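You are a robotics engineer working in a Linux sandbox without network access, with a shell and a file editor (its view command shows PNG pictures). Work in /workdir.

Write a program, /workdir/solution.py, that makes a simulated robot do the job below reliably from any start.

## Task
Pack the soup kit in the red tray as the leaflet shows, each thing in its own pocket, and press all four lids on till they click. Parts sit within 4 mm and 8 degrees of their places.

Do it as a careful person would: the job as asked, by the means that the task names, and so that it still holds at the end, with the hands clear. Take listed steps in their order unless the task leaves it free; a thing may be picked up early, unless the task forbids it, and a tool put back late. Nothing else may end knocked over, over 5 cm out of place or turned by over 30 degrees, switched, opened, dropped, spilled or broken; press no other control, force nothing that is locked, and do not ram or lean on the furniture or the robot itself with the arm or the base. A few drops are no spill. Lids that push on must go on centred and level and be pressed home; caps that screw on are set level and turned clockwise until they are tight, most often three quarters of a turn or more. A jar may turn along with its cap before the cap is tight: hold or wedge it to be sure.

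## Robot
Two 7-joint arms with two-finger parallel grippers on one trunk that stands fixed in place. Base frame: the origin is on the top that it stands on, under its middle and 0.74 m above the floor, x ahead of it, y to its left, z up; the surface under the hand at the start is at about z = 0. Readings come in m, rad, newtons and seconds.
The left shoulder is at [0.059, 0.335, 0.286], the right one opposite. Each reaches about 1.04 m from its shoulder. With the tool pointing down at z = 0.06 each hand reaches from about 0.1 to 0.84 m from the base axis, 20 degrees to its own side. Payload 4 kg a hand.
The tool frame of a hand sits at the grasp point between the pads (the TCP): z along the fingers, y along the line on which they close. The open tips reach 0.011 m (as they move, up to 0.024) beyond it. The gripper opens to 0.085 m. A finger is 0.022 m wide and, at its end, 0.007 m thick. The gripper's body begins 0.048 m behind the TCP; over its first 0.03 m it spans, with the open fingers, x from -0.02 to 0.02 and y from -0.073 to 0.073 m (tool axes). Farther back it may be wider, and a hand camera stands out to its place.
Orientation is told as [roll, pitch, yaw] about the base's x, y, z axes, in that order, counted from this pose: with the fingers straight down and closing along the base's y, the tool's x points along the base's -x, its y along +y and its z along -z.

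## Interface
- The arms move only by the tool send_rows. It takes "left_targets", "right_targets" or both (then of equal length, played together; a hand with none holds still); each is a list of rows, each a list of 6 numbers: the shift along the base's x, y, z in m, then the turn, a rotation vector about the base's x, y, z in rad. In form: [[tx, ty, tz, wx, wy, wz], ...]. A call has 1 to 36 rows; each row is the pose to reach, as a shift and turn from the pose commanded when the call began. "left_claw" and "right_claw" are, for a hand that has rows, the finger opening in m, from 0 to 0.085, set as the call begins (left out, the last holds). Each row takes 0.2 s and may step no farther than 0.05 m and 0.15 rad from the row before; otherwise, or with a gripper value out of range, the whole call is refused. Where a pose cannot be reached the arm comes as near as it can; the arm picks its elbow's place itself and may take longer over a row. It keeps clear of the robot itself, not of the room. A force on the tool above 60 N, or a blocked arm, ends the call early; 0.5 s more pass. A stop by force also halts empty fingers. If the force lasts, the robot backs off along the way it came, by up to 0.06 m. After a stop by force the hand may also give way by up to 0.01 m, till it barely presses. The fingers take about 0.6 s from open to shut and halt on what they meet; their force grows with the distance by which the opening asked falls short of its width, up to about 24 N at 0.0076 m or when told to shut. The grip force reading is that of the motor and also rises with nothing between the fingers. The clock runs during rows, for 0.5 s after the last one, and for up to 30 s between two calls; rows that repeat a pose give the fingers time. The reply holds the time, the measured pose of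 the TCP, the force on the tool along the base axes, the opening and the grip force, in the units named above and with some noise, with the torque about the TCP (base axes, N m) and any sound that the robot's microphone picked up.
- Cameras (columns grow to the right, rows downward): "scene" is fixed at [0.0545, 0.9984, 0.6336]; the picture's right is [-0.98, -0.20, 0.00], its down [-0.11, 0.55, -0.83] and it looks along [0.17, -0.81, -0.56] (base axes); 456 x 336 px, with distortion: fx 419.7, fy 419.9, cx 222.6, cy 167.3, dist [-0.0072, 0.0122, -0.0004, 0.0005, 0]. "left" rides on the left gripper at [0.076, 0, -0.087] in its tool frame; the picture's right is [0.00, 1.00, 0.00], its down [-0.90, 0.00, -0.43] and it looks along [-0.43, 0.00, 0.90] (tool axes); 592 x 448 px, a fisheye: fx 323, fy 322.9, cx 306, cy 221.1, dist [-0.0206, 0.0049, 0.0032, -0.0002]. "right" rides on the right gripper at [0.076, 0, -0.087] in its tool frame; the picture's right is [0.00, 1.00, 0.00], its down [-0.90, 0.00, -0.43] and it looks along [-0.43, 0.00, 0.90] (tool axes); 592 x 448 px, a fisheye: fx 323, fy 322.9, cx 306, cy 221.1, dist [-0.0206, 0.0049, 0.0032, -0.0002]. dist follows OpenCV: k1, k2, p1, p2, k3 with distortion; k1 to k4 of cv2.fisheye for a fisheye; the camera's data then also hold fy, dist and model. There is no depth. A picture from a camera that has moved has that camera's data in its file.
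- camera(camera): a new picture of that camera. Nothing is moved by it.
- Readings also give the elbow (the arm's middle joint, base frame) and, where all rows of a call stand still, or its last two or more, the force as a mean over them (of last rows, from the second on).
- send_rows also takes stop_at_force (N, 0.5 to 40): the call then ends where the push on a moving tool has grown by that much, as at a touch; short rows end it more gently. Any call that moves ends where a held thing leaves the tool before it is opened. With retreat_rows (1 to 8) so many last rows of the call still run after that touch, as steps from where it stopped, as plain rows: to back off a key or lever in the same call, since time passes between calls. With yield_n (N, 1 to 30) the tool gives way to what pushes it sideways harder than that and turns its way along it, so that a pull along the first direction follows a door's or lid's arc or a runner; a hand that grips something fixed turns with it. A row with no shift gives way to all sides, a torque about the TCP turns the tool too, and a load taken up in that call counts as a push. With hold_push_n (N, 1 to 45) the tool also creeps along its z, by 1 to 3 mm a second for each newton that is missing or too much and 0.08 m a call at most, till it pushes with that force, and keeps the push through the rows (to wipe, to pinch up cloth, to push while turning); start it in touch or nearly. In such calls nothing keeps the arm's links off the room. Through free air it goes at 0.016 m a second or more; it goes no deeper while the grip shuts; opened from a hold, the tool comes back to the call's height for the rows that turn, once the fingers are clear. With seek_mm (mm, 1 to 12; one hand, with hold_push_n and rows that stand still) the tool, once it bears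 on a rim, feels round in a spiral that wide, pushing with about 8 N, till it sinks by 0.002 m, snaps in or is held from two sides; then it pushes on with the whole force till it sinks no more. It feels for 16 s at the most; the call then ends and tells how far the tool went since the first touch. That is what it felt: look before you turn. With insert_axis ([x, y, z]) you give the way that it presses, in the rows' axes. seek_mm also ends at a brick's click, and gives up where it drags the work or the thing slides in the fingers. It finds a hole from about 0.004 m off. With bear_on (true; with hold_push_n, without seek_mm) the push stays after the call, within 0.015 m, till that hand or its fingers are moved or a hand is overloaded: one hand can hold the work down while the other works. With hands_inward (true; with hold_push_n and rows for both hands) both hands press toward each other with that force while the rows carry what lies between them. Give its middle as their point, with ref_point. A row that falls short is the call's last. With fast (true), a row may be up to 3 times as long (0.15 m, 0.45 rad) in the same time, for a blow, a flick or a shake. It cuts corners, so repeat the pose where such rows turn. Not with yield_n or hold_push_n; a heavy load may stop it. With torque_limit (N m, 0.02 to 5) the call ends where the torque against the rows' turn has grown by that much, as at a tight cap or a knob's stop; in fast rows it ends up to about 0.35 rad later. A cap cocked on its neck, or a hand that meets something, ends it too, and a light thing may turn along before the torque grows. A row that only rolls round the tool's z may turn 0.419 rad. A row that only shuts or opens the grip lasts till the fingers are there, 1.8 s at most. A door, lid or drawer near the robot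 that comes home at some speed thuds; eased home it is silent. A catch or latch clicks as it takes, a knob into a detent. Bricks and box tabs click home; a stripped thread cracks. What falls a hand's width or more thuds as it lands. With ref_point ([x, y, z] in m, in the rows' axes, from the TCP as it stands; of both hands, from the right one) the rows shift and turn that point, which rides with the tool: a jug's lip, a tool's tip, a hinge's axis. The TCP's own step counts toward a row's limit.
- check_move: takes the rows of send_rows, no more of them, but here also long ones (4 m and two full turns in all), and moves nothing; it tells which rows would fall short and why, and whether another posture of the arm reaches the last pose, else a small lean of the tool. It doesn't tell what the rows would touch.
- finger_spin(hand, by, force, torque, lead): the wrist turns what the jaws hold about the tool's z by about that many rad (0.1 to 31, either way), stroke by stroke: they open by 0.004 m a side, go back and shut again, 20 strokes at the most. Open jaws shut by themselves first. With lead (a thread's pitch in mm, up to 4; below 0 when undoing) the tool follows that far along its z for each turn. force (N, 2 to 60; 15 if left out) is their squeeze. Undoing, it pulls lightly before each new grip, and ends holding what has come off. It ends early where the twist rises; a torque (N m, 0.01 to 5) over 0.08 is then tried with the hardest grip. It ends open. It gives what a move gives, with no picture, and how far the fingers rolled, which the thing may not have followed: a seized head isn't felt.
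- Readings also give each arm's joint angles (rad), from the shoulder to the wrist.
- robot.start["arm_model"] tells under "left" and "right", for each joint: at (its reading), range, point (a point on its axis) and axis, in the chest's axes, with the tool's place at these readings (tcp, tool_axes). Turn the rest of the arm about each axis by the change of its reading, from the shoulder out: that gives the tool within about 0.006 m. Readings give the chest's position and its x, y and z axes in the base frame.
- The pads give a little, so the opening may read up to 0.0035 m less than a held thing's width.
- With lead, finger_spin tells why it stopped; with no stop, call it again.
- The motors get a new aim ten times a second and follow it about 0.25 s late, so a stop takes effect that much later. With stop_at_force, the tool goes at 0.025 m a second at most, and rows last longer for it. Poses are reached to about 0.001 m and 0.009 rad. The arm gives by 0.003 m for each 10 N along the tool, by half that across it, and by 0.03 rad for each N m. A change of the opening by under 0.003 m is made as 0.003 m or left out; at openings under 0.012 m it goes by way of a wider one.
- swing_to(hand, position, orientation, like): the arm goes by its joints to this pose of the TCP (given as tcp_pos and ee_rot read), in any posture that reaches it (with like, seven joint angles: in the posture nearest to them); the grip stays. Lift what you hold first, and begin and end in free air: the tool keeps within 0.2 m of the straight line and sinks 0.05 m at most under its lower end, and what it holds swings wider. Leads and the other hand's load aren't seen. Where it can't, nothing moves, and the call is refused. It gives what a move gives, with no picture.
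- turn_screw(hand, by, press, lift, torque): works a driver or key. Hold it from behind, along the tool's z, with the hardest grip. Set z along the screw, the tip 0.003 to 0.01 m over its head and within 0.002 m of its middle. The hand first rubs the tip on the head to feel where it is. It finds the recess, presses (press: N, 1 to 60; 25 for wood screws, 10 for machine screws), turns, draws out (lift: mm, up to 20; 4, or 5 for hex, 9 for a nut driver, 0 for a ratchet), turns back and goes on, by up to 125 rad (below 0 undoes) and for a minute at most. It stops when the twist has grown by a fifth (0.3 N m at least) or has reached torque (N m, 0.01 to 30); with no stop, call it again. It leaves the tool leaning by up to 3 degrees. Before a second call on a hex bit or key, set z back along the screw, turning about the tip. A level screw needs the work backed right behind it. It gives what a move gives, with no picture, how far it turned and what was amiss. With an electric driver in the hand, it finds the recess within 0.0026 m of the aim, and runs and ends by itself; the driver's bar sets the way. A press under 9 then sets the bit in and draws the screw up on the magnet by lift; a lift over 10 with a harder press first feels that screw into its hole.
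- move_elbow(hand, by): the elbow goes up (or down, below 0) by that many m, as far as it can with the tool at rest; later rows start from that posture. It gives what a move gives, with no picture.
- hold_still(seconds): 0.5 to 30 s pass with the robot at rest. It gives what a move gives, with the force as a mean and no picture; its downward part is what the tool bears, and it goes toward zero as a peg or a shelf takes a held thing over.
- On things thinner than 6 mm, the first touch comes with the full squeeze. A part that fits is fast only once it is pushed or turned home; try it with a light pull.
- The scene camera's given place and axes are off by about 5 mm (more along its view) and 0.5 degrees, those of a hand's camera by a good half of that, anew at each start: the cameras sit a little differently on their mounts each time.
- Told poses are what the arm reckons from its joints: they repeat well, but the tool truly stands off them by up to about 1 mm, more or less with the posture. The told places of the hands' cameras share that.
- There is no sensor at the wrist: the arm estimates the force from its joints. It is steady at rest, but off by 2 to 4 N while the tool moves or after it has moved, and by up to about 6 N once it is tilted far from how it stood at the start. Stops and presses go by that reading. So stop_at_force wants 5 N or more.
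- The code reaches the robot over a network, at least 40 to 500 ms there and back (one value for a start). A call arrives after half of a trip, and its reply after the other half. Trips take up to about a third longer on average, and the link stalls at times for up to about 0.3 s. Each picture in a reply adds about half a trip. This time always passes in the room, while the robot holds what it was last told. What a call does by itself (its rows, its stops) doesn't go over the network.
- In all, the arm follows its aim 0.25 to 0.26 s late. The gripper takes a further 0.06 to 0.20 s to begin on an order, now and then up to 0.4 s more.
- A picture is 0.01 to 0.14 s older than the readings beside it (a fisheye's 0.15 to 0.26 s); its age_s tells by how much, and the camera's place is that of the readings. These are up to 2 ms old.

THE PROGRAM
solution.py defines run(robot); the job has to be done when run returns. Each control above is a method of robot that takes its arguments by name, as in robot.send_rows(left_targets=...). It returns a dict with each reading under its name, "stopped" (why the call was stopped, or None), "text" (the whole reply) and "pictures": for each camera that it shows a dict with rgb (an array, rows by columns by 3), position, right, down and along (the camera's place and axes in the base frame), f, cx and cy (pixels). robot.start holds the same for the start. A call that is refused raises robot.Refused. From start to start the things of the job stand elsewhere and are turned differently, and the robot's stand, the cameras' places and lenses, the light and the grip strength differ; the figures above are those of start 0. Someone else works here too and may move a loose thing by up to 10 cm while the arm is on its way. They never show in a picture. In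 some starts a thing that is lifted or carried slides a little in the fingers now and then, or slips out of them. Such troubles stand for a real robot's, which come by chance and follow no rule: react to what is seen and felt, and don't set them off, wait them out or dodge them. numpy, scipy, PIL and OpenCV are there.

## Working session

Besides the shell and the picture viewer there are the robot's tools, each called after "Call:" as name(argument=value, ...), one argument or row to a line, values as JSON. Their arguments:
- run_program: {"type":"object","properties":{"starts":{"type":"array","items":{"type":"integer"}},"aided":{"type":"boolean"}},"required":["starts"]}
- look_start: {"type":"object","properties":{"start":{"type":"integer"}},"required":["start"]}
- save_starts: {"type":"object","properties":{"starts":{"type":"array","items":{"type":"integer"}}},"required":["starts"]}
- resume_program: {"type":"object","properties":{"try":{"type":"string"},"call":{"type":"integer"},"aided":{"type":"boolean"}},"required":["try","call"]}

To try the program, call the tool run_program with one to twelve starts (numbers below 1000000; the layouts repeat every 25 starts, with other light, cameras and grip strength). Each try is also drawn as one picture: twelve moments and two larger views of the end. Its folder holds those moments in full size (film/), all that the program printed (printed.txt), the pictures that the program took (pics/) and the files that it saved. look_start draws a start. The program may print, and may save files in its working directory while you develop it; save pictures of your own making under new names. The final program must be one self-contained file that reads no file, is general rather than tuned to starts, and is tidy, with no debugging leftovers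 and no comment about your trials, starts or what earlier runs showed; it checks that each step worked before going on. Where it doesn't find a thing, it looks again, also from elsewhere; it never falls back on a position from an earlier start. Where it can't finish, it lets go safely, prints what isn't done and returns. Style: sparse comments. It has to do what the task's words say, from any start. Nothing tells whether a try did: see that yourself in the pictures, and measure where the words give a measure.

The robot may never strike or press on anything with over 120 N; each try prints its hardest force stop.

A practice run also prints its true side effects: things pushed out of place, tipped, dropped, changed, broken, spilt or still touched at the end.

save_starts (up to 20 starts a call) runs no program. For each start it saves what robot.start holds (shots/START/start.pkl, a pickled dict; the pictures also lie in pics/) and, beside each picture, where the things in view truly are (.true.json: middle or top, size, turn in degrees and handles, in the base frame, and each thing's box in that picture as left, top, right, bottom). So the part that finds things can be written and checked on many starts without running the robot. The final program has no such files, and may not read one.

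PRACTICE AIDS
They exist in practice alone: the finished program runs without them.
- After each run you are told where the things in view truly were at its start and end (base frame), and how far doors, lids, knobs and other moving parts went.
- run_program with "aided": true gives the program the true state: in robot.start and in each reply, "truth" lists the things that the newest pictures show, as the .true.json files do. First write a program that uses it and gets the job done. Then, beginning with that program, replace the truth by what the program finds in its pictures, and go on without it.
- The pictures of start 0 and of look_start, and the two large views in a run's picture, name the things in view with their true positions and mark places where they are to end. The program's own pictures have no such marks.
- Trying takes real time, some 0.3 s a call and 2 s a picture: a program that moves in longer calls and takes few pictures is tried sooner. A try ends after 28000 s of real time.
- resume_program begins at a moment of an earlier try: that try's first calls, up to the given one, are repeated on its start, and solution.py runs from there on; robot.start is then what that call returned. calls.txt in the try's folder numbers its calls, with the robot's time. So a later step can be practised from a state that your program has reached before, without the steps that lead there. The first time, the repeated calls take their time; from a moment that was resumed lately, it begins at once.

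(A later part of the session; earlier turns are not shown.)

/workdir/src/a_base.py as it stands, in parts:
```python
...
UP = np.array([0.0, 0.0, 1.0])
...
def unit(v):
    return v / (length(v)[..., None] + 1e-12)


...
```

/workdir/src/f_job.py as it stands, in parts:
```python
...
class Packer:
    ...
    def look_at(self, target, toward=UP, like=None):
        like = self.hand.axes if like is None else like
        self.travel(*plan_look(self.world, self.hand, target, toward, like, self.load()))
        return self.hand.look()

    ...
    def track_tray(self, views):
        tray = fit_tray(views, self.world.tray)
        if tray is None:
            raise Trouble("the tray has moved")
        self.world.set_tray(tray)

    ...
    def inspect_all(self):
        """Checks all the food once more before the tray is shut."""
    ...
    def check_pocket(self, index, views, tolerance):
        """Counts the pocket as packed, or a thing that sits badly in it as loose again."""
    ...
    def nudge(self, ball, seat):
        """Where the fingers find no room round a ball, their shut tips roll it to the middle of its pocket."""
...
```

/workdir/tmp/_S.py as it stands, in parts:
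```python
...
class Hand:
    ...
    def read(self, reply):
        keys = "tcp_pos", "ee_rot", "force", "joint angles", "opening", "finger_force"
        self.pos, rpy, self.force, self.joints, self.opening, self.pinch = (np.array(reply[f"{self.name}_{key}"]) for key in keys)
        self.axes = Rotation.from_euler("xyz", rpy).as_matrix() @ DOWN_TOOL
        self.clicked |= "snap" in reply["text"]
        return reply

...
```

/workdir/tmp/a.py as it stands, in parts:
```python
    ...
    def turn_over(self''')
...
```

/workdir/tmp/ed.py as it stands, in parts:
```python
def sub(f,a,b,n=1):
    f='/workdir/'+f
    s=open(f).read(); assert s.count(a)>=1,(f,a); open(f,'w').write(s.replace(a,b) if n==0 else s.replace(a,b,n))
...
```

```bash
cd /workdir; cat src/f_job.py; cat tmp/dbg.py; cat tmp/mk.py
```

```text
# ---------------------------------------------------------------- the job

# Camera place, quarter turns and pitch of the pictures that cover the table.
SURVEY = {"right": [((0.40, -0.20), 3), ((0.24, -0.12), 3), ((0.24, 0.14), 3), ((0.36, 0.22), 1), ((0.22, 0.06), 1), ((0.25, -0.18), 1)],
          "left": [((0.36, 0.28), 3), ((0.33, 0.50), 3), ((0.46, 0.50), 1), ((0.33, 0.42), 1)]}
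PARKED = {"left": (np.array([0.33, 0.54, 0.30]), tool_axes(-PI / 2, 0.1)), "right": (np.array([0.40, -0.40, 0.30]), tool_axes(PI))}
NOTHING = np.zeros((0, 3))
LIMIT = 6


class Packer:
    def __init__(self, robot):
        self.robot = robot
        self.left, self.right = Hand(robot, "left"), Hand(robot, "right")
        self.hand = self.left
        self.world, self.held, self.packed = None, None, set()
        self.taken, self.failed = None, []

    # moving

    def hands(self):
        return [self.hand, self.left if self.hand is self.right else self.right]

    def load(self):
        return self.held.points() if self.held else NOTHING

    def travel(self, pos, axes):
        hand = self.hand
        for stop in plan_route(self.world, hand, pos, axes, self.load()):
            if length(stop[0] - hand.pos) > 0.002 or angle_between(stop[1], hand.axes) > 0.02:
                hand.move(*stop, step=0.02 if self.held else 0.035)
                hand.raise_elbow()
        if length(pos - hand.pos) > 0.003:
            hand.move(pos, axes)
        if length(pos - hand.pos) > 0.006:
            raise Trouble("the arm falls short of its aim")

    def use(self, hand):
        if hand is not self.hand:
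            self.travel(*PARKED[self.hand.name])
            self.hand = hand

    def above(self, pos, axes, along=UP):
        """The pose drawn back till hand and load clear the tray's rim."""
        points = np.vstack([fingers(float(self.hand.opening)), self.load()])
        return pos + along * max(CARRY - pos[2] - np.min(points @ axes[2]), 0.025) / along[2]

    # looking

    def look_at(self, target, toward=UP, like=None):
        like = self.hand.axes if like is None else like
        self.travel(*plan_look(self.world, self.hand, target, toward, like, self.load()))
        return self.hand.look()

    def overview(self, hand, shift):
        views = []
        for xy, quarters in SURVEY[hand.name]:
            axes = tool_axes(-quarters * PI / 2, 0.25)
            hand.swing(np.r_[xy, 0.32] + shift - axes @ CAMERA_AT, axes)
            views.append(hand.look())
        return views

    def calibrate(self, hand, tray):
        """Finds how the camera sits on the hand from pictures of the tray all round."""
        views = []
        for k in range(4):
            axes = tool_axes(-PI / 2 * (k + (hand is self.left)))
            for back, side, z in ((0.06, 0.0, 0.19), (0.12, 0.08 * (-1) ** k, 0.30)):
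                pos = np.r_[min(tray[0], 0.39), tray[1], z] + axes @ ([back, side, 0] - CAMERA_AT)
                hand.swing(pos, axes)
                views.append(hand.look())
        if not hand.mount.any() and fit_tray(views, tray, calibrate=True) is None:
            raise Trouble("the tray was lost from sight")
        return views

    def survey(self, shift):
        """Looks over the whole table with both hands and finds everything afresh."""
        if self.world:
            self.travel(*PARKED[self.hand.name])
        for hand in (self.left, self.right):
            hand.grip(0.085)
        self.left.swing(*PARKED["left"])
        views, tray = [self.left.look()], None
        for hand in (self.right, self.left):
            self.hand = hand
            if hand is self.right:
                views += self.overview(hand, shift)
                tray = find_tray(views)
                if tray is None and self.world:
                    tray = self.world.tray
                if tray is None:
                    raise Trouble("the tray is not in sight")
            if hand is self.right or not hand.mount.any():
                views += self.calibrate(hand, tray)
            if hand is self.left:
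                views += self.overview(hand, shift)
            else:
                hand.swing(*PARKED[hand.name])
        for view in views:
            view.mount(view.hand.mount)
        tray = fit_tray(views[1:], tray)
        if tray is None:
            raise Trouble("the tray is not in sight")
        world = World(views, tray, self.packed)
        world.loose = world.find_handle(views, AREA)
        world.loose += world.detect(views, AREA, [POCKETS[index][0] for index in self.missing()[:-1]])
        self.world = world

    def missing(self):
        return [index for index in range(len(POCKETS)) if index not in self.packed]

    def track_tray(self, views):
        tray = fit_tray(views, self.world.tray)
        if tray is None:
            raise Trouble("the tray has moved")
        self.world.set_tray(tray)

    def locate(self, thing, like):
        """Measures a loose thing from straight above, and from the sides if it may not lie flat."""
        world = self.world
        views = [self.look_at(thing.pos, like=like)]
        if thing.kind is HANDLE:
            found = world.judge(thing, views, (3, 3, 0, 0, 0, 3))
        else:
            uneven = thing.tilt > 0.1 or np.ptp(world.ground(thing.pos + ring(12) * 0.028)) > 0.005
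            if uneven and thing.kind.form != "ball" or world.in_tray(thing.pos) > 0:
                out = thing.axes[:, 2]
                sides = ring(4 if thing.tilt > 0.8 else 2) @ yawed(np.arctan2(out[1], out[0])).T
                views += [self.look_at(thing.pos, unit(UP + 0.75 * side)) for side in sides]
            found = world.identify(thing.kind, thing.pos, views)
        if found.score < (0.15 if thing.kind.patches else 0.28):
            raise Trouble(f"the {thing.kind.name} is not where it was")
        thing.pos, thing.axes, thing.score = found.pos, found.axes, found.score
        world.note_strays(views[0], thing.pos)

    def inspect(self, index):
        world = self.world
        inward = unit(np.r_[world.tray[:2] - world.seats[index].pos[:2], 0])
        for nudges in range(4):
            views = [self.look_at(world.seats[index].pos, toward) for toward in (UP, unit(UP + 0.45 * inward))]
            self.track_tray(views)
            seen = self.check_pocket(index, views, 0.003)
            if index not in self.packed or seen.kind.form != "ball" or length(seen.pos - world.seats[index].pos) < 0.0028 or nudges == 3:
                break
            self.nudge(seen, world.seats[index])

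    def inspect_all(self):
        """Checks all the food once more before the tray is shut."""
        world, views = self.world, []
        indices = sorted(self.packed)[6:]
        for pos in (world.seats[index].pos for index in indices):
            if all(unit(view.pos - pos)[2] < 0.93 for view in world.best_views(views, pos)):
                views.append(self.look_at(pos))
        self.track_tray(views)
        for index in indices:
            self.check_pocket(index, world.best_views(views, world.seats[index].pos, 3), 0.004)

    def check_pocket(self, index, views, tolerance):
        """Counts the pocket as packed, or a thing that sits badly in it as loose again."""
        world, seat = self.world, self.world.seats[index]
        kind = seat.kind
        lean, spin = 5 * (kind.form != "ball"), 3 * (kind is TOFU)
        flat = fit(seat, views, (2, 2, 0, 0, 0, spin))
        free = fit(flat, views, (1.5, 1.5, 3, lean, lean, spin))
        off = length(flat.pos - seat.pos)
        self.packed.discard(index)
        if free.score - 0.6 * colour_miss(free, views) < 0.3:
            raise Trouble(f"the {kind.name} is not in its pocket")
        if free.score > flat.score + 0.1:
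            world.loose.append(free)
        elif off > 0.005 or off > tolerance and plan_transfer(world, self.hands(), flat, seat_options(world, index), [0], [])[1]:
            world.loose.append(flat)
        else:
            self.packed.add(index)
        return flat

    def check_hold(self, view):
        hand, grasp = self.hand, self.held
        expected = Thing(grasp.kind, hand.pos + hand.axes @ grasp.offset, hand.axes @ grasp.axes.T)
        seen = fit(expected, [view], (0, 0, 3, 0, 0, 0))
        if seen.score < 0.28:
            raise Trouble(f"the {grasp.kind.name} is not where it was in the fingers")
        if length(seen.pos - expected.pos) > 0.0042:
            grasp.offset = (seen.pos - hand.pos) @ hand.axes
            raise Trouble(f"the {grasp.kind.name} has slid in the fingers")

    # handling

    def plan(self, thing, index, hands):
        """A grasp that takes the thing to its pocket, or else one that stands it upright on the mat first."""
        world, kind = self.world, thing.kind
        if thing.tilt < 0.1:
            cost, grasp, pick = plan_transfer(world, hands, thing, seat_options(world, index), [0], self.failed)
            if grasp and pose_cost(world, grasp.hand, *pick, fingers(kind.width), thing) < 3:
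                return grasp, pick, True
        pitches = [0, 12, -12, 24, -24, 34, -34, 45, -45] + [56, -56, 135, -135] * kind.soft
        cost, grasp, pick = plan_transfer(world, hands, thing, spare_options(world, thing), pitches, self.failed)
        if grasp is None:
            raise Trouble(f"the {kind.name} is out of reach")
        return grasp, pick, False

    def close_on(self, kind):
        """Lids are gripped hard, to be pressed on; food is held as lightly as will do."""
        hand = self.hand
        if kind in SEAT_HEIGHT:
            hand.grip(0.0)
        elif kind.form == "round" and not kind.soft:
            hand.grip(kind.width - 0.006)
        else:
            hand.grip(kind.width + (0.0005 if kind.soft else 0.002))
            if hand.opening > kind.width + 0.004:
                raise Trouble(f"the {kind.name} lies askew in the fingers")
            hand.clasp(0.45 if kind.soft else 1.5, kind.width - 0.006)
        if not -0.006 < hand.opening - kind.width < 0.004 or hand.pinch < 0.3:
            raise Trouble(f"the {kind.name} was missed")

    def pick(self, thing, grasp, pos, axes):
        world, hand, kind = self.world, self.hand, thing.kind
        back = unit(UP - axes[2, 1] * axes[:, 1])
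        hand.grip(spread(kind, world.in_tray(thing.pos) > 0))
        hover = self.above(pos, axes, back)
        self.travel(hover, axes)
        hand.settle(hover, axes)
        view = hand.look()
        seen = fit(thing, [view], (2, 2, 0, 0, 0, 0))
        if seen.score < 0.15 or length(seen.pos - thing.pos) > 0.005:
            raise Trouble(f"the {kind.name} has moved")
        world.note_strays(view, thing.pos)
        tips = pos + fingers(float(hand.opening)) @ axes.T
        if any(distance_to(stray, tips).min() < 0 for stray in world.strays) or not hand.lower(pos, axes):
            raise Trouble(f"something is in the way at the {kind.name}")
        hand.settle(pos, axes, 0.001)
        self.close_on(kind)
        world.loose.remove(thing)
        self.held = replace(grasp, offset=(thing.pos - hand.pos) @ hand.axes * [1, 0, 1])
        hand.move(self.above(pos, axes), axes, step=0.008)

    def bring(self, options):
        """Carries the held thing over the best of the options and returns the pose for letting go."""
        pose = plan_put(self.world, self.held, options, self.hand.axes)[1]
        if pose is None:
            raise Trouble(f"there is no room to set the {self.held.kind.name} down")
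        hover = self.above(*pose)
        self.travel(hover, pose[1])
        self.hand.settle(hover, pose[1])
        return pose

    def let_go(self):
        hand, kind = self.hand, self.held.kind
        self.held = None
        hand.grip(spread(kind, True))
        hand.move(self.above(hand.pos, hand.axes, unit(UP - hand.axes[2, 1] * hand.axes[:, 1])), step=0.005)

    def set_aside(self, thing):
        hand, grasp = self.hand, self.held
        options = [(0, thing.pos, thing.axes @ spin) for spin in yawed(SPINS[::12])] if thing.kind is HANDLE else spare_options(self.world, thing)
        pos, axes = self.bring(options)
        hand.lower(pos, axes)
        self.world.loose.append(Thing(thing.kind, pos + axes @ grasp.offset, axes @ grasp.axes.T))
        self.let_go()

    def aim(self, index):
        """Measures the held thing's place again, with the hand turned as it will be there."""
        world = self.world
        pose = plan_put(world, self.held, seat_options(world, index), self.hand.axes)[1]
        if pose is None:
            raise Trouble(f"there is no room for the {self.held.kind.name}")
        seat = world.seats[index]
        target = seat.pos if seat.kind is POT_LID else np.r_[(seat.pos[:2] + world.tray[:2]) / 2, 0.03]
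        view = self.look_at(target, like=pose[1])
        self.check_hold(view)
        if seat.kind is not POT_LID:
            self.track_tray([view])
            return seat_options(world, index)
        pot = world.seats[index - 3]
        found = fit(pot, [view], (2, 2, 0, 0, 0, 0))
        if found.score < 0.3:
            raise Trouble("the pot has moved")
        return [(cost, pos + found.pos - pot.pos, frame) for cost, pos, frame in seat_options(world, index)]

    def nudge(self, ball, seat):
        """Where the fingers find no room round a ball, their shut tips roll it to the middle of its pocket."""
        hand, off = self.hand, ball.pos - seat.pos
        top = seat.pos + 0.6 * off + UP * (ball.kind.half[2] + tip_reach(0.0))
        options = [(angle_between(axes, hand.axes), top + 0.002 * UP, axes) for axes in yawed(SPINS) @ DOWN_TOOL]
        pose = cheapest(options, lambda pos, axes: pose_cost(self.world, hand, pos, axes, fingers(0.0), seat))[1]
        if pose:
            hand.grip(0.0)
            hover = self.above(*pose)
            self.travel(hover, pose[1])
            hand.settle(hover, pose[1])
            hand.lower(top - 0.002 * UP, pose[1], 0.0015)
            hand.move(hand.pos - 1.6 * off + 0.0005 * UP, step=0.001)
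            hand.move(self.above(hand.pos, hand.axes), step=0.005)
            hand.grip(spread(ball.kind, False))

    def turn_over(self):
        """Passes a pot lid to the other hand, which takes it from the far side."""
        giver, taker = self.hands()
        grasp, meeting = self.held, np.array([0.42, 0.0, 0.28])
        self.travel(*PARKED[giver.name])
        taker.grip(spread(POT_LID, False))
        axes = turn([-giver.side * PI / 2, 0, 0]) @ tool_axes(giver.side * PI / 2)
        giver.swing(meeting - axes @ grasp.offset, axes)
        middle = giver.pos + giver.axes @ grasp.offset
        axes = turn([-taker.side * PI / 2, 0, 0]) @ DOWN_TOOL
        grasp = Grasp(taker, POT_LID, UP * grasp.offset[2], DOWN_TOOL)
        pos = middle - axes @ grasp.offset
        taker.swing(pos - 0.08 * axes[:, 2], axes)
        for back in (0.02, 0, 0):
            taker.slide(pos - back * axes[:, 2])
        taker.grip(0.0)
        giver.grip(spread(POT_LID, False))
        giver.slide(giver.pos - 0.08 * giver.axes[:, 2])
        self.hand, self.held = taker, grasp
        for hand in (giver, taker):
            hand.swing(*PARKED[hand.name])

    def put_in(self, index):
        hand = self.hand
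        pos, axes = self.bring(self.aim(index))
        entry = pos + 0.010 * UP
        if hand.lower(entry, axes):
            hand.settle(entry, axes)
        hand.lower(pos, axes, 0.0015)
        if hand.pos[2] - pos[2] > 0.005:
            raise Trouble(f"the {self.held.kind.name} does not go into its pocket")
        self.let_go()
        self.inspect(index)

    def press_on(self, index):
        """Feels for the place where the lid sinks over the rim, and presses there till it clicks."""
        hand = self.hand
        pos, axes = self.bring(self.aim(index))
        hand.clicked, touches = False, []
        reach = 0.0022 if self.held.kind is HANDLE else 0.0014
        for offset in np.vstack([[0, 0, 0], ring(6)[[0, 3, 1, 4, 2, 5]] @ axes.T * reach, [0, 0, 0]]):
            at = pos + offset
            entry = at + UP * (max(touches, default=0.003) + 0.007)
            if not touches:
                hand.lower(entry, axes)
            hand.move(hand.pos * [1, 1, 0] + UP * entry[2], axes)
            hand.settle(entry, axes, 0.0004)
            hand.lower(at + 0.003 * UP, axes, 0.001)
            touches.append(hand.pos[2] - pos[2])
            if touches[-1] < max(0.0048, max(touches) - 0.0025):
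                for push in np.arange(0.003, 0.0085, 0.001):
                    if hand.clicked or hand.force[2] > 28:
                        break
                    hand.move(np.r_[at[:2], hand.pos[2] - push], axes, step=0.002)
            if hand.clicked:
                self.packed.add(index)
                return self.let_go()
        if self.held.kind is POT_LID and min(touches) > 0.0048:  # it lies on the rim with its top
            hand.move(self.above(pos, axes), axes, step=0.008)
            self.turn_over()
        raise Trouble(f"the {self.held.kind.name} does not go on")

    def transfer(self, index):
        world, kind = self.world, POCKETS[index][0]
        if not world.of(kind):
            raise Trouble(f"no {kind.name} is in sight")
        thing = self.taken = min(world.of(kind), key=lambda thing: length(thing.pos[:2] - world.tray[:2]))
        grasp, pick, direct = self.plan(thing, index, self.hands())
        self.use(grasp.hand)
        self.hand.grip(spread(kind, False))
        self.locate(thing, pick[1])
        grasp, pick, direct = self.plan(thing, index, [self.hand])
        self.failed.append((self.hand, pick[1]))
        self.pick(thing, grasp, *pick)
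        if not direct:
            self.set_aside(thing)
        elif kind in SEAT_HEIGHT:
            self.press_on(index)
        else:
            self.put_in(index)
        self.failed.clear()

    def recover(self):
        """Sets down what is still held and draws the hand back."""
        hand = self.hand
        if self.held and hand.opening > self.held.kind.width - 0.008:
            try:
                self.set_aside(self.taken)
            except Trouble as trouble:
                print("Trouble:", trouble)
        self.held = None
        if self.world:
            if hand.pos[2] < 0.085:
                hand.grip(min(hand.opening + 0.005, 0.085))
            hand.move(self.above(hand.pos, hand.axes), step=0.008)

    def work(self):
        known, troubles = False, 0
        for _ in range(80):
            if not self.missing() or troubles > LIMIT:
                break
            try:
                if not known:
                    self.recover()
                    self.survey(0.03 * min(troubles, 1) * ring(5)[2 * troubles % 5] * [0.5, 1, 0])
                    known = True
                if len(self.missing()) == 1 and not self.world.covered():
                    self.inspect_all()
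                self.transfer(self.missing()[0])
            except (Trouble, self.robot.Refused) as trouble:
                print("Trouble:", trouble)
                known, troubles = False, troubles + 1
        self.recover()
        if self.world:
            self.travel(*PARKED[self.hand.name])


def run(robot):
    packer = Packer(robot)
    packer.work()
    missing = [POCKETS[index][0].name for index in packer.missing()]
    print("Not done: " + ", ".join(missing) if missing else "The kit is packed and all four lids have clicked.")
# ---- dev logging
import time as _time, traceback as _tb, pickle as _pk
_L = open("log.txt", "w")
_S = {"t": 0, "n": 0, "truth": {}, "depth": 0}
np.set_printoptions(precision=1, suppress=True, linewidth=200)
def _log(*a):
    print("%4d %6.1f" % (_S["n"], _S["t"]), " " * _S["depth"], *a, file=_L, flush=True)
def _fmt(x):
    if isinstance(x, Thing): return "<%s %s tilt %.0f yaw %.0f s%.2f>" % (x.kind.name, x.pos * 1000, np.degrees(x.tilt), np.degrees(heading(x.axes)), x.score)
    if isinstance(x, Grasp): return "<%s off %s pitch %.0f>" % (x.hand.name, x.offset * 1000, np.degrees(slant(x.axes)))
    if isinstance(x, Hand): return x.name
    if isinstance(x, View): return "view"
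    if isinstance(x, np.ndarray) and x.shape == (3, 3): return "ax(yaw %.0f slant %.0f)" % (np.degrees(heading(x @ DOWN_TOOL)), np.degrees(slant(x)))
    if isinstance(x, np.ndarray): return str(x * 1000) if x.size < 8 else "arr"
    if isinstance(x, (list, tuple)): return "[" + ", ".join(map(_fmt, x[:4])) + ("..." if len(x) > 4 else "") + "]"
    if isinstance(x, float): return "%.4f" % x
    return str(x)
def _wrap(owner, name, after=None):
    f = owner[name] if isinstance(owner, dict) else getattr(owner, name)
    def g(*a, **k):
        args = a if isinstance(owner, dict) else a[1:]
        if not after: _log(name, *map(_fmt, args))
        _S["depth"] += 1; c = _time.process_time()
        try: r = f(*a, **k)
        finally: _S["depth"] -= 1
        if after: _log(name, after(r, *a), "cpu %.1f" % (_time.process_time() - c) if _time.process_time() - c > 2 else "")
        return r
    owner.__setitem__(name, g) if isinstance(owner, dict) else setattr(owner, name, g)
def _state(h): return "at %s %s F %s open %.1f/%.1fN" % (h.pos * 1000, _fmt(h.axes), h.force, h.opening * 1000, h.pinch)
for _n in "survey transfer pick set_aside put_in press_on let_go inspect inspect_all recover use turn_over nudge".split():
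    _wrap(Packer, _n)
for _n in "plan bring".split():
    _wrap(Packer, _n, lambda r, *a: _fmt(r))
_wrap(Packer, "locate", lambda r, s, t, *a: _fmt(t) + _true(t))
_wrap(Packer, "track_tray", lambda r, s, *a: "%.1f %.1f %.2f" % (s.world.tray[0] * 1000, s.world.tray[1] * 1000, np.degrees(s.world.tray[2])))
_wrap(Hand, "lower", lambda r, s, p, *a: "%s to %s %s" % (r, p * 1000, _state(s)))
_wrap(Hand, "grip", lambda r, s, o: "%.1f -> %s" % (o * 1000, _state(s)))
_wrap(Hand, "settle", lambda r, s, p, *a: "err %s" % ((s.pos - p) * 1000))
_fit0 = fit
def fit(thing, views, *a, **k):
    r = _fit0(thing, views, *a, **k)
    import sys
    who = sys._getframe(1).f_code.co_name
    if who not in ("judge", "find_mat"): _log("fit in", who, _fmt(r), "moved", (r.pos - thing.pos) * 1000, "colour %.2f" % colour_miss(r, views), _true(r))
    return r
def _true(t):
    T = [(length(np.array(p) - t.pos), n, p) for n, p in _S["truth"].values()]
    if not T: return ""
    d, n, p = min(T)
    return " | true %s %s" % (n, (np.array(p) - t.pos) * 1000) if d < 0.03 else ""
_detect0 = World.detect
def _detect(self, *a):
    r = _detect0(self, *a)
    if a[1] is not AREA:
        if r: _log("  strays", *map(_fmt, r))
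        return r
    _log("  found", len(self.loose + r), "of", len(a[2]) + 1, " ".join("%s(%d,%d,%d)%s%.2f" % ("".join(w[:2] for w in t.kind.name.split()), *t.pos * 1000, "t%d " % np.degrees(t.tilt) if t.tilt > .05 else "", t.score) for t in self.loose + r))
    import pickle
    pickle.dump(dict(tray=self.tray, mat=self.mat, cloth=self.cloth, packed=self.packed, leaf=(self.leaflet.pos, self.leaflet.axes), loose=[(t.kind.name, t.pos, t.axes) for t in self.loose + r]), open("world%d.pkl" % _S["n"], "wb"))
    return r
World.detect = _detect
class _Robot:
    def __init__(s, r): s.r = r; s.start = r.start; s.Refused = r.Refused
    def __getattr__(s, name):
        def call(**k):
            _S["n"] += 1
            try: rep = getattr(s.r, name)(**k)
            except s.Refused as e:
                _log("REFUSED", name, e); raise
            _S["t"] = rep.get("t", _S["t"])
            if rep.get("truth") and name == "camera":
                _S["all"] = [{k: o.get(k) for k in ("name", "centre", "yaw", "tilt")} for o in rep["truth"]]
                _S["truth"] = {i: (o["name"], o.get("centre")) for i, o in enumerate(rep["truth"]) if isinstance(o, dict) and (o.get("centre"))}
            g = _P[0].held if _P else None
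            if g and rep.get("truth") and name == "send_rows":
                n_ = g.hand.name; ax = Rotation.from_euler("xyz", rep[n_ + "_ee_rot"]).as_matrix() @ DOWN_TOOL
                c = np.array(rep[n_ + "_tcp_pos"]) + ax @ g.offset
                o = min(rep["truth"], key=lambda o: length(np.array(o["centre"]) - c)); d = (np.array(o["centre"]) - c) @ ax * 1000
                if length(d) < 20 and length(d - _S.get("slide", 0 * d)) > 2: _log("SLIDE", o["name"], d, "tilt", o["tilt"]); _S["slide"] = d
            if not g: _S.pop("slide", None)
            if rep.get("stopped") and "as much as was asked" not in rep["stopped"]: _log("STOPPED", rep["stopped"])
            if rep.get("heard"): _log("HEARD", rep["heard"])
            extra = [l for l in rep["text"].splitlines() if l.strip() and not l.startswith(("t:", "left_", "right_", "chest")) and "joints allow" not in l]
            if extra and name not in ("camera", "move_elbow"): print(_S["n"], name, extra, file=_X, flush=True)
            return rep
        return call
_X = open("texts.txt", "w")
import json as _json
_V = open("views.jsonl", "w")
_look0 = Hand.look
def _look(h):
    v = _look0(h)
    print(_json.dumps(dict(n=_S["n"], hand=h.name, pos=h.pos.tolist(), axes=h.axes.tolist(), opening=float(h.opening), gain=h.gain.tolist(), mount=h.mount.tolist(), truth=_S.get("all"),
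          held=_P[0].held and [_P[0].held.kind.name, _P[0].held.offset.tolist(), _P[0].held.axes.tolist()])), file=_V, flush=True)
    g = _P[0].held
    if g and _S["truth"]:
        c = h.pos + h.axes @ g.offset
        d, n, p = min((length(np.array(p) - c), n, p) for n, p in _S["truth"].values())
        if d < 0.02: _log("held", n, "true offset in tool", (np.array(p) - c) @ h.axes * 1000, "open %.1f" % (h.opening * 1000))
    return v
Hand.look = _look
_P = []
_init0 = Packer.__init__
def _init(s, r):
    _init0(s, r); _P.append(s)
    if "_resume" in globals(): _resume(s)
Packer.__init__ = _init
_print0 = print
_run0 = run
def run(robot):
    globals()["print"] = lambda *a, **k: _print0(*a, **k) if "file" in k else (_print0(_S["n"], *a), _log("PRINT", *a))
    try: _run0(_Robot(robot))
    except Exception:
        _log(_tb.format_exc()); _print0(_tb.format_exc()[-600:])
    _print0("calls", _S["n"], "t", _S["t"], "cpu %.0f" % _time.process_time())
# python3 tmp/mk.py [extra.py]  -> solution.py
import sys,glob
s=''.join(open(f).read()+'\n\n' for f in sorted(glob.glob('/workdir/src/[a-y]_*.py'))).rstrip()+'\n'
for f in sys.argv[1:]: s+='\n\n'+open(f).read()
open('/workdir/solution.py','w').write(s)
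```

```bash
cd /workdir; cp -r src tmp/src_v2; cd tmp; cat ed.py; python3 - <<'E'
from ed import *
s=open(F).read()
a=s.index("    def nudge("); b=s.index("    def turn_over(")
s=s[:a]+s[b:]
a=s.index("        for nudges in range(4):"); b=s.index("    def inspect_all(")
s=s[:a]+'''        views = [self.look_at(world.seats[index].pos, toward) for toward in (UP, unit(UP + 0.45 * inward))]
        self.track_tray(views)
        self.check_pocket(index, views, 0.003)

'''+s[b:]
open(F,'w').write(s)
sub(G," turn_over nudge"," turn_over")
E
cd ..; python3 tmp/mk.py tmp/dbg.py; python3 -c "import solution"; ls runs | tail -8; cat shots/1/pics/*left*.true.json | head -c 1500
```

```text
def sub(f,a,b,n=1):
    f='/workdir/'+f
    s=open(f).read(); assert s.count(a)>=1,(f,a); open(f,'w').write(s.replace(a,b) if n==0 else s.replace(a,b,n))
A,B,C,D,E,F=('src/%s.py'%n for n in 'a_base b_hand c_things d_world e_plan f_job'.split());G='tmp/dbg.py'
037_start21
038_start21
039_start6
040_start6
041_start6
042_start6
043_start12
043_start14
{"time_s": 0.0, "things": [{"name": "black soup ball", "centre": [0.223, 0.283, 0.023], "size": [0.028, 0.028, 0.026], "yaw": -129.0, "tilt": 0, "foot_top_z": [0.01, 0.036], "box": [158, -27, 187, 0]}, {"name": "black soup ball", "centre": [0.147, 0.288, 0.013], "size": [0.028, 0.028, 0.026], "yaw": -58.0, "tilt": 0, "foot_top_z": [0.0, 0.026], "box": [165, -73, 196, -48]}, {"name": "black soup ball", "centre": [0.156, 0.461, 0.013], "size": [0.028, 0.028, 0.026], "yaw": 84.0, "tilt": 0, "foot_top_z": [0.0, 0.026], "box": [302, -78, 326, -58]}, {"name": "white fish ball", "centre": [0.311, 0.334, 0.023], "size": [0.028, 0.028, 0.026], "yaw": -89.0, "tilt": 0, "foot_top_z": [0.01, 0.036], "box": [196, 32, 224, 57]}, {"name": "white fish ball", "centre":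 [0.312, 0.407, 0.023], "size": [0.028, 0.028, 0.026], "yaw": -78.0, "tilt": 0, "foot_top_z": [0.01, 0.036], "box": [256, 29, 282, 52]}, {"name": "white fish ball", "centre": [0.31, 0.479, 0.023], "size": [0.028, 0.028, 0.026], "yaw": -83.0, "tilt": 0, "foot_top_z": [0.01, 0.036], "box": [316, 28, 342, 51]}, {"name": "fried tofu piece", "centre": [0.391, 0.331, 0.022], "size": [0.03, 0.03, 0.024], "yaw": -115.0, "tilt": 0, "foot_top_z": [0.01, 0.034], "box": [194, 90, 226, 121]}, {"name": "fried tofu piece", "centre": [0.455, 0.472, 0.022], "size": [0.03, 0.03, 0.024], "yaw": -27.0, "tilt": 0, "foot_top_z": [0.01, 0.034], "box": [307, 137, 337, 168]}, {"name": "dumpling", "centre": [0.48, 0.366, 0.024], "size": [0.03, 0.03, 0.02Traceback (most recent call last):
  File "<stdin>", line 2, in <module>
FileNotFoundError: [Errno 2] No such file or directory: 'src/f_job.py'
```

```bash
cd /workdir/tmp; python3 - <<'E'
from ed import *
s=open('/workdir/'+F).read()
a=s.index("    def nudge("); b=s.index("    def turn_over(")
s=s[:a]+s[b:]
a=s.index("        for nudges in range(4):"); b=s.index("    def inspect_all(")
s=s[:a]+'''        views = [self.look_at(world.seats[index].pos, toward) for toward in (UP, unit(UP + 0.45 * inward))]
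        self.track_tray(views)
        self.check_pocket(index, views, 0.003)

'''+s[b:]
open('/workdir/'+F,'w').write(s)
sub(G," turn_over nudge"," turn_over")
E
cd ..; python3 tmp/mk.py tmp/dbg.py; python3 -c "import solution"; grep -h -o '{"name": "[a-z ]*egg[^}]*}' shots/{0,1,6}/pics/*scene*.true.json
```

```text
{"name": "braised quail egg", "centre": [0.47, 0.497, 0.022], "size": [0.024, 0.024, 0.023], "yaw": 121.0, "tilt": 0, "foot_top_z": [0.01, 0.033], "box": [65, 249, 79, 262]}
{"name": "braised quail egg", "centre": [0.55, 0.453, 0.011], "size": [0.024, 0.024, 0.023], "yaw": 51.0, "tilt": 142, "foot_top_z": [-0.007, 0.03], "box": [209, 101, 214, 107]}
{"name": "braised quail egg", "centre": [0.561, 0.527, 0.012], "size": [0.024, 0.024, 0.023], "yaw": -168.0, "tilt": 45, "foot_top_z": [-0.007, 0.03], "box": [260, 94, 267, 99]}
```

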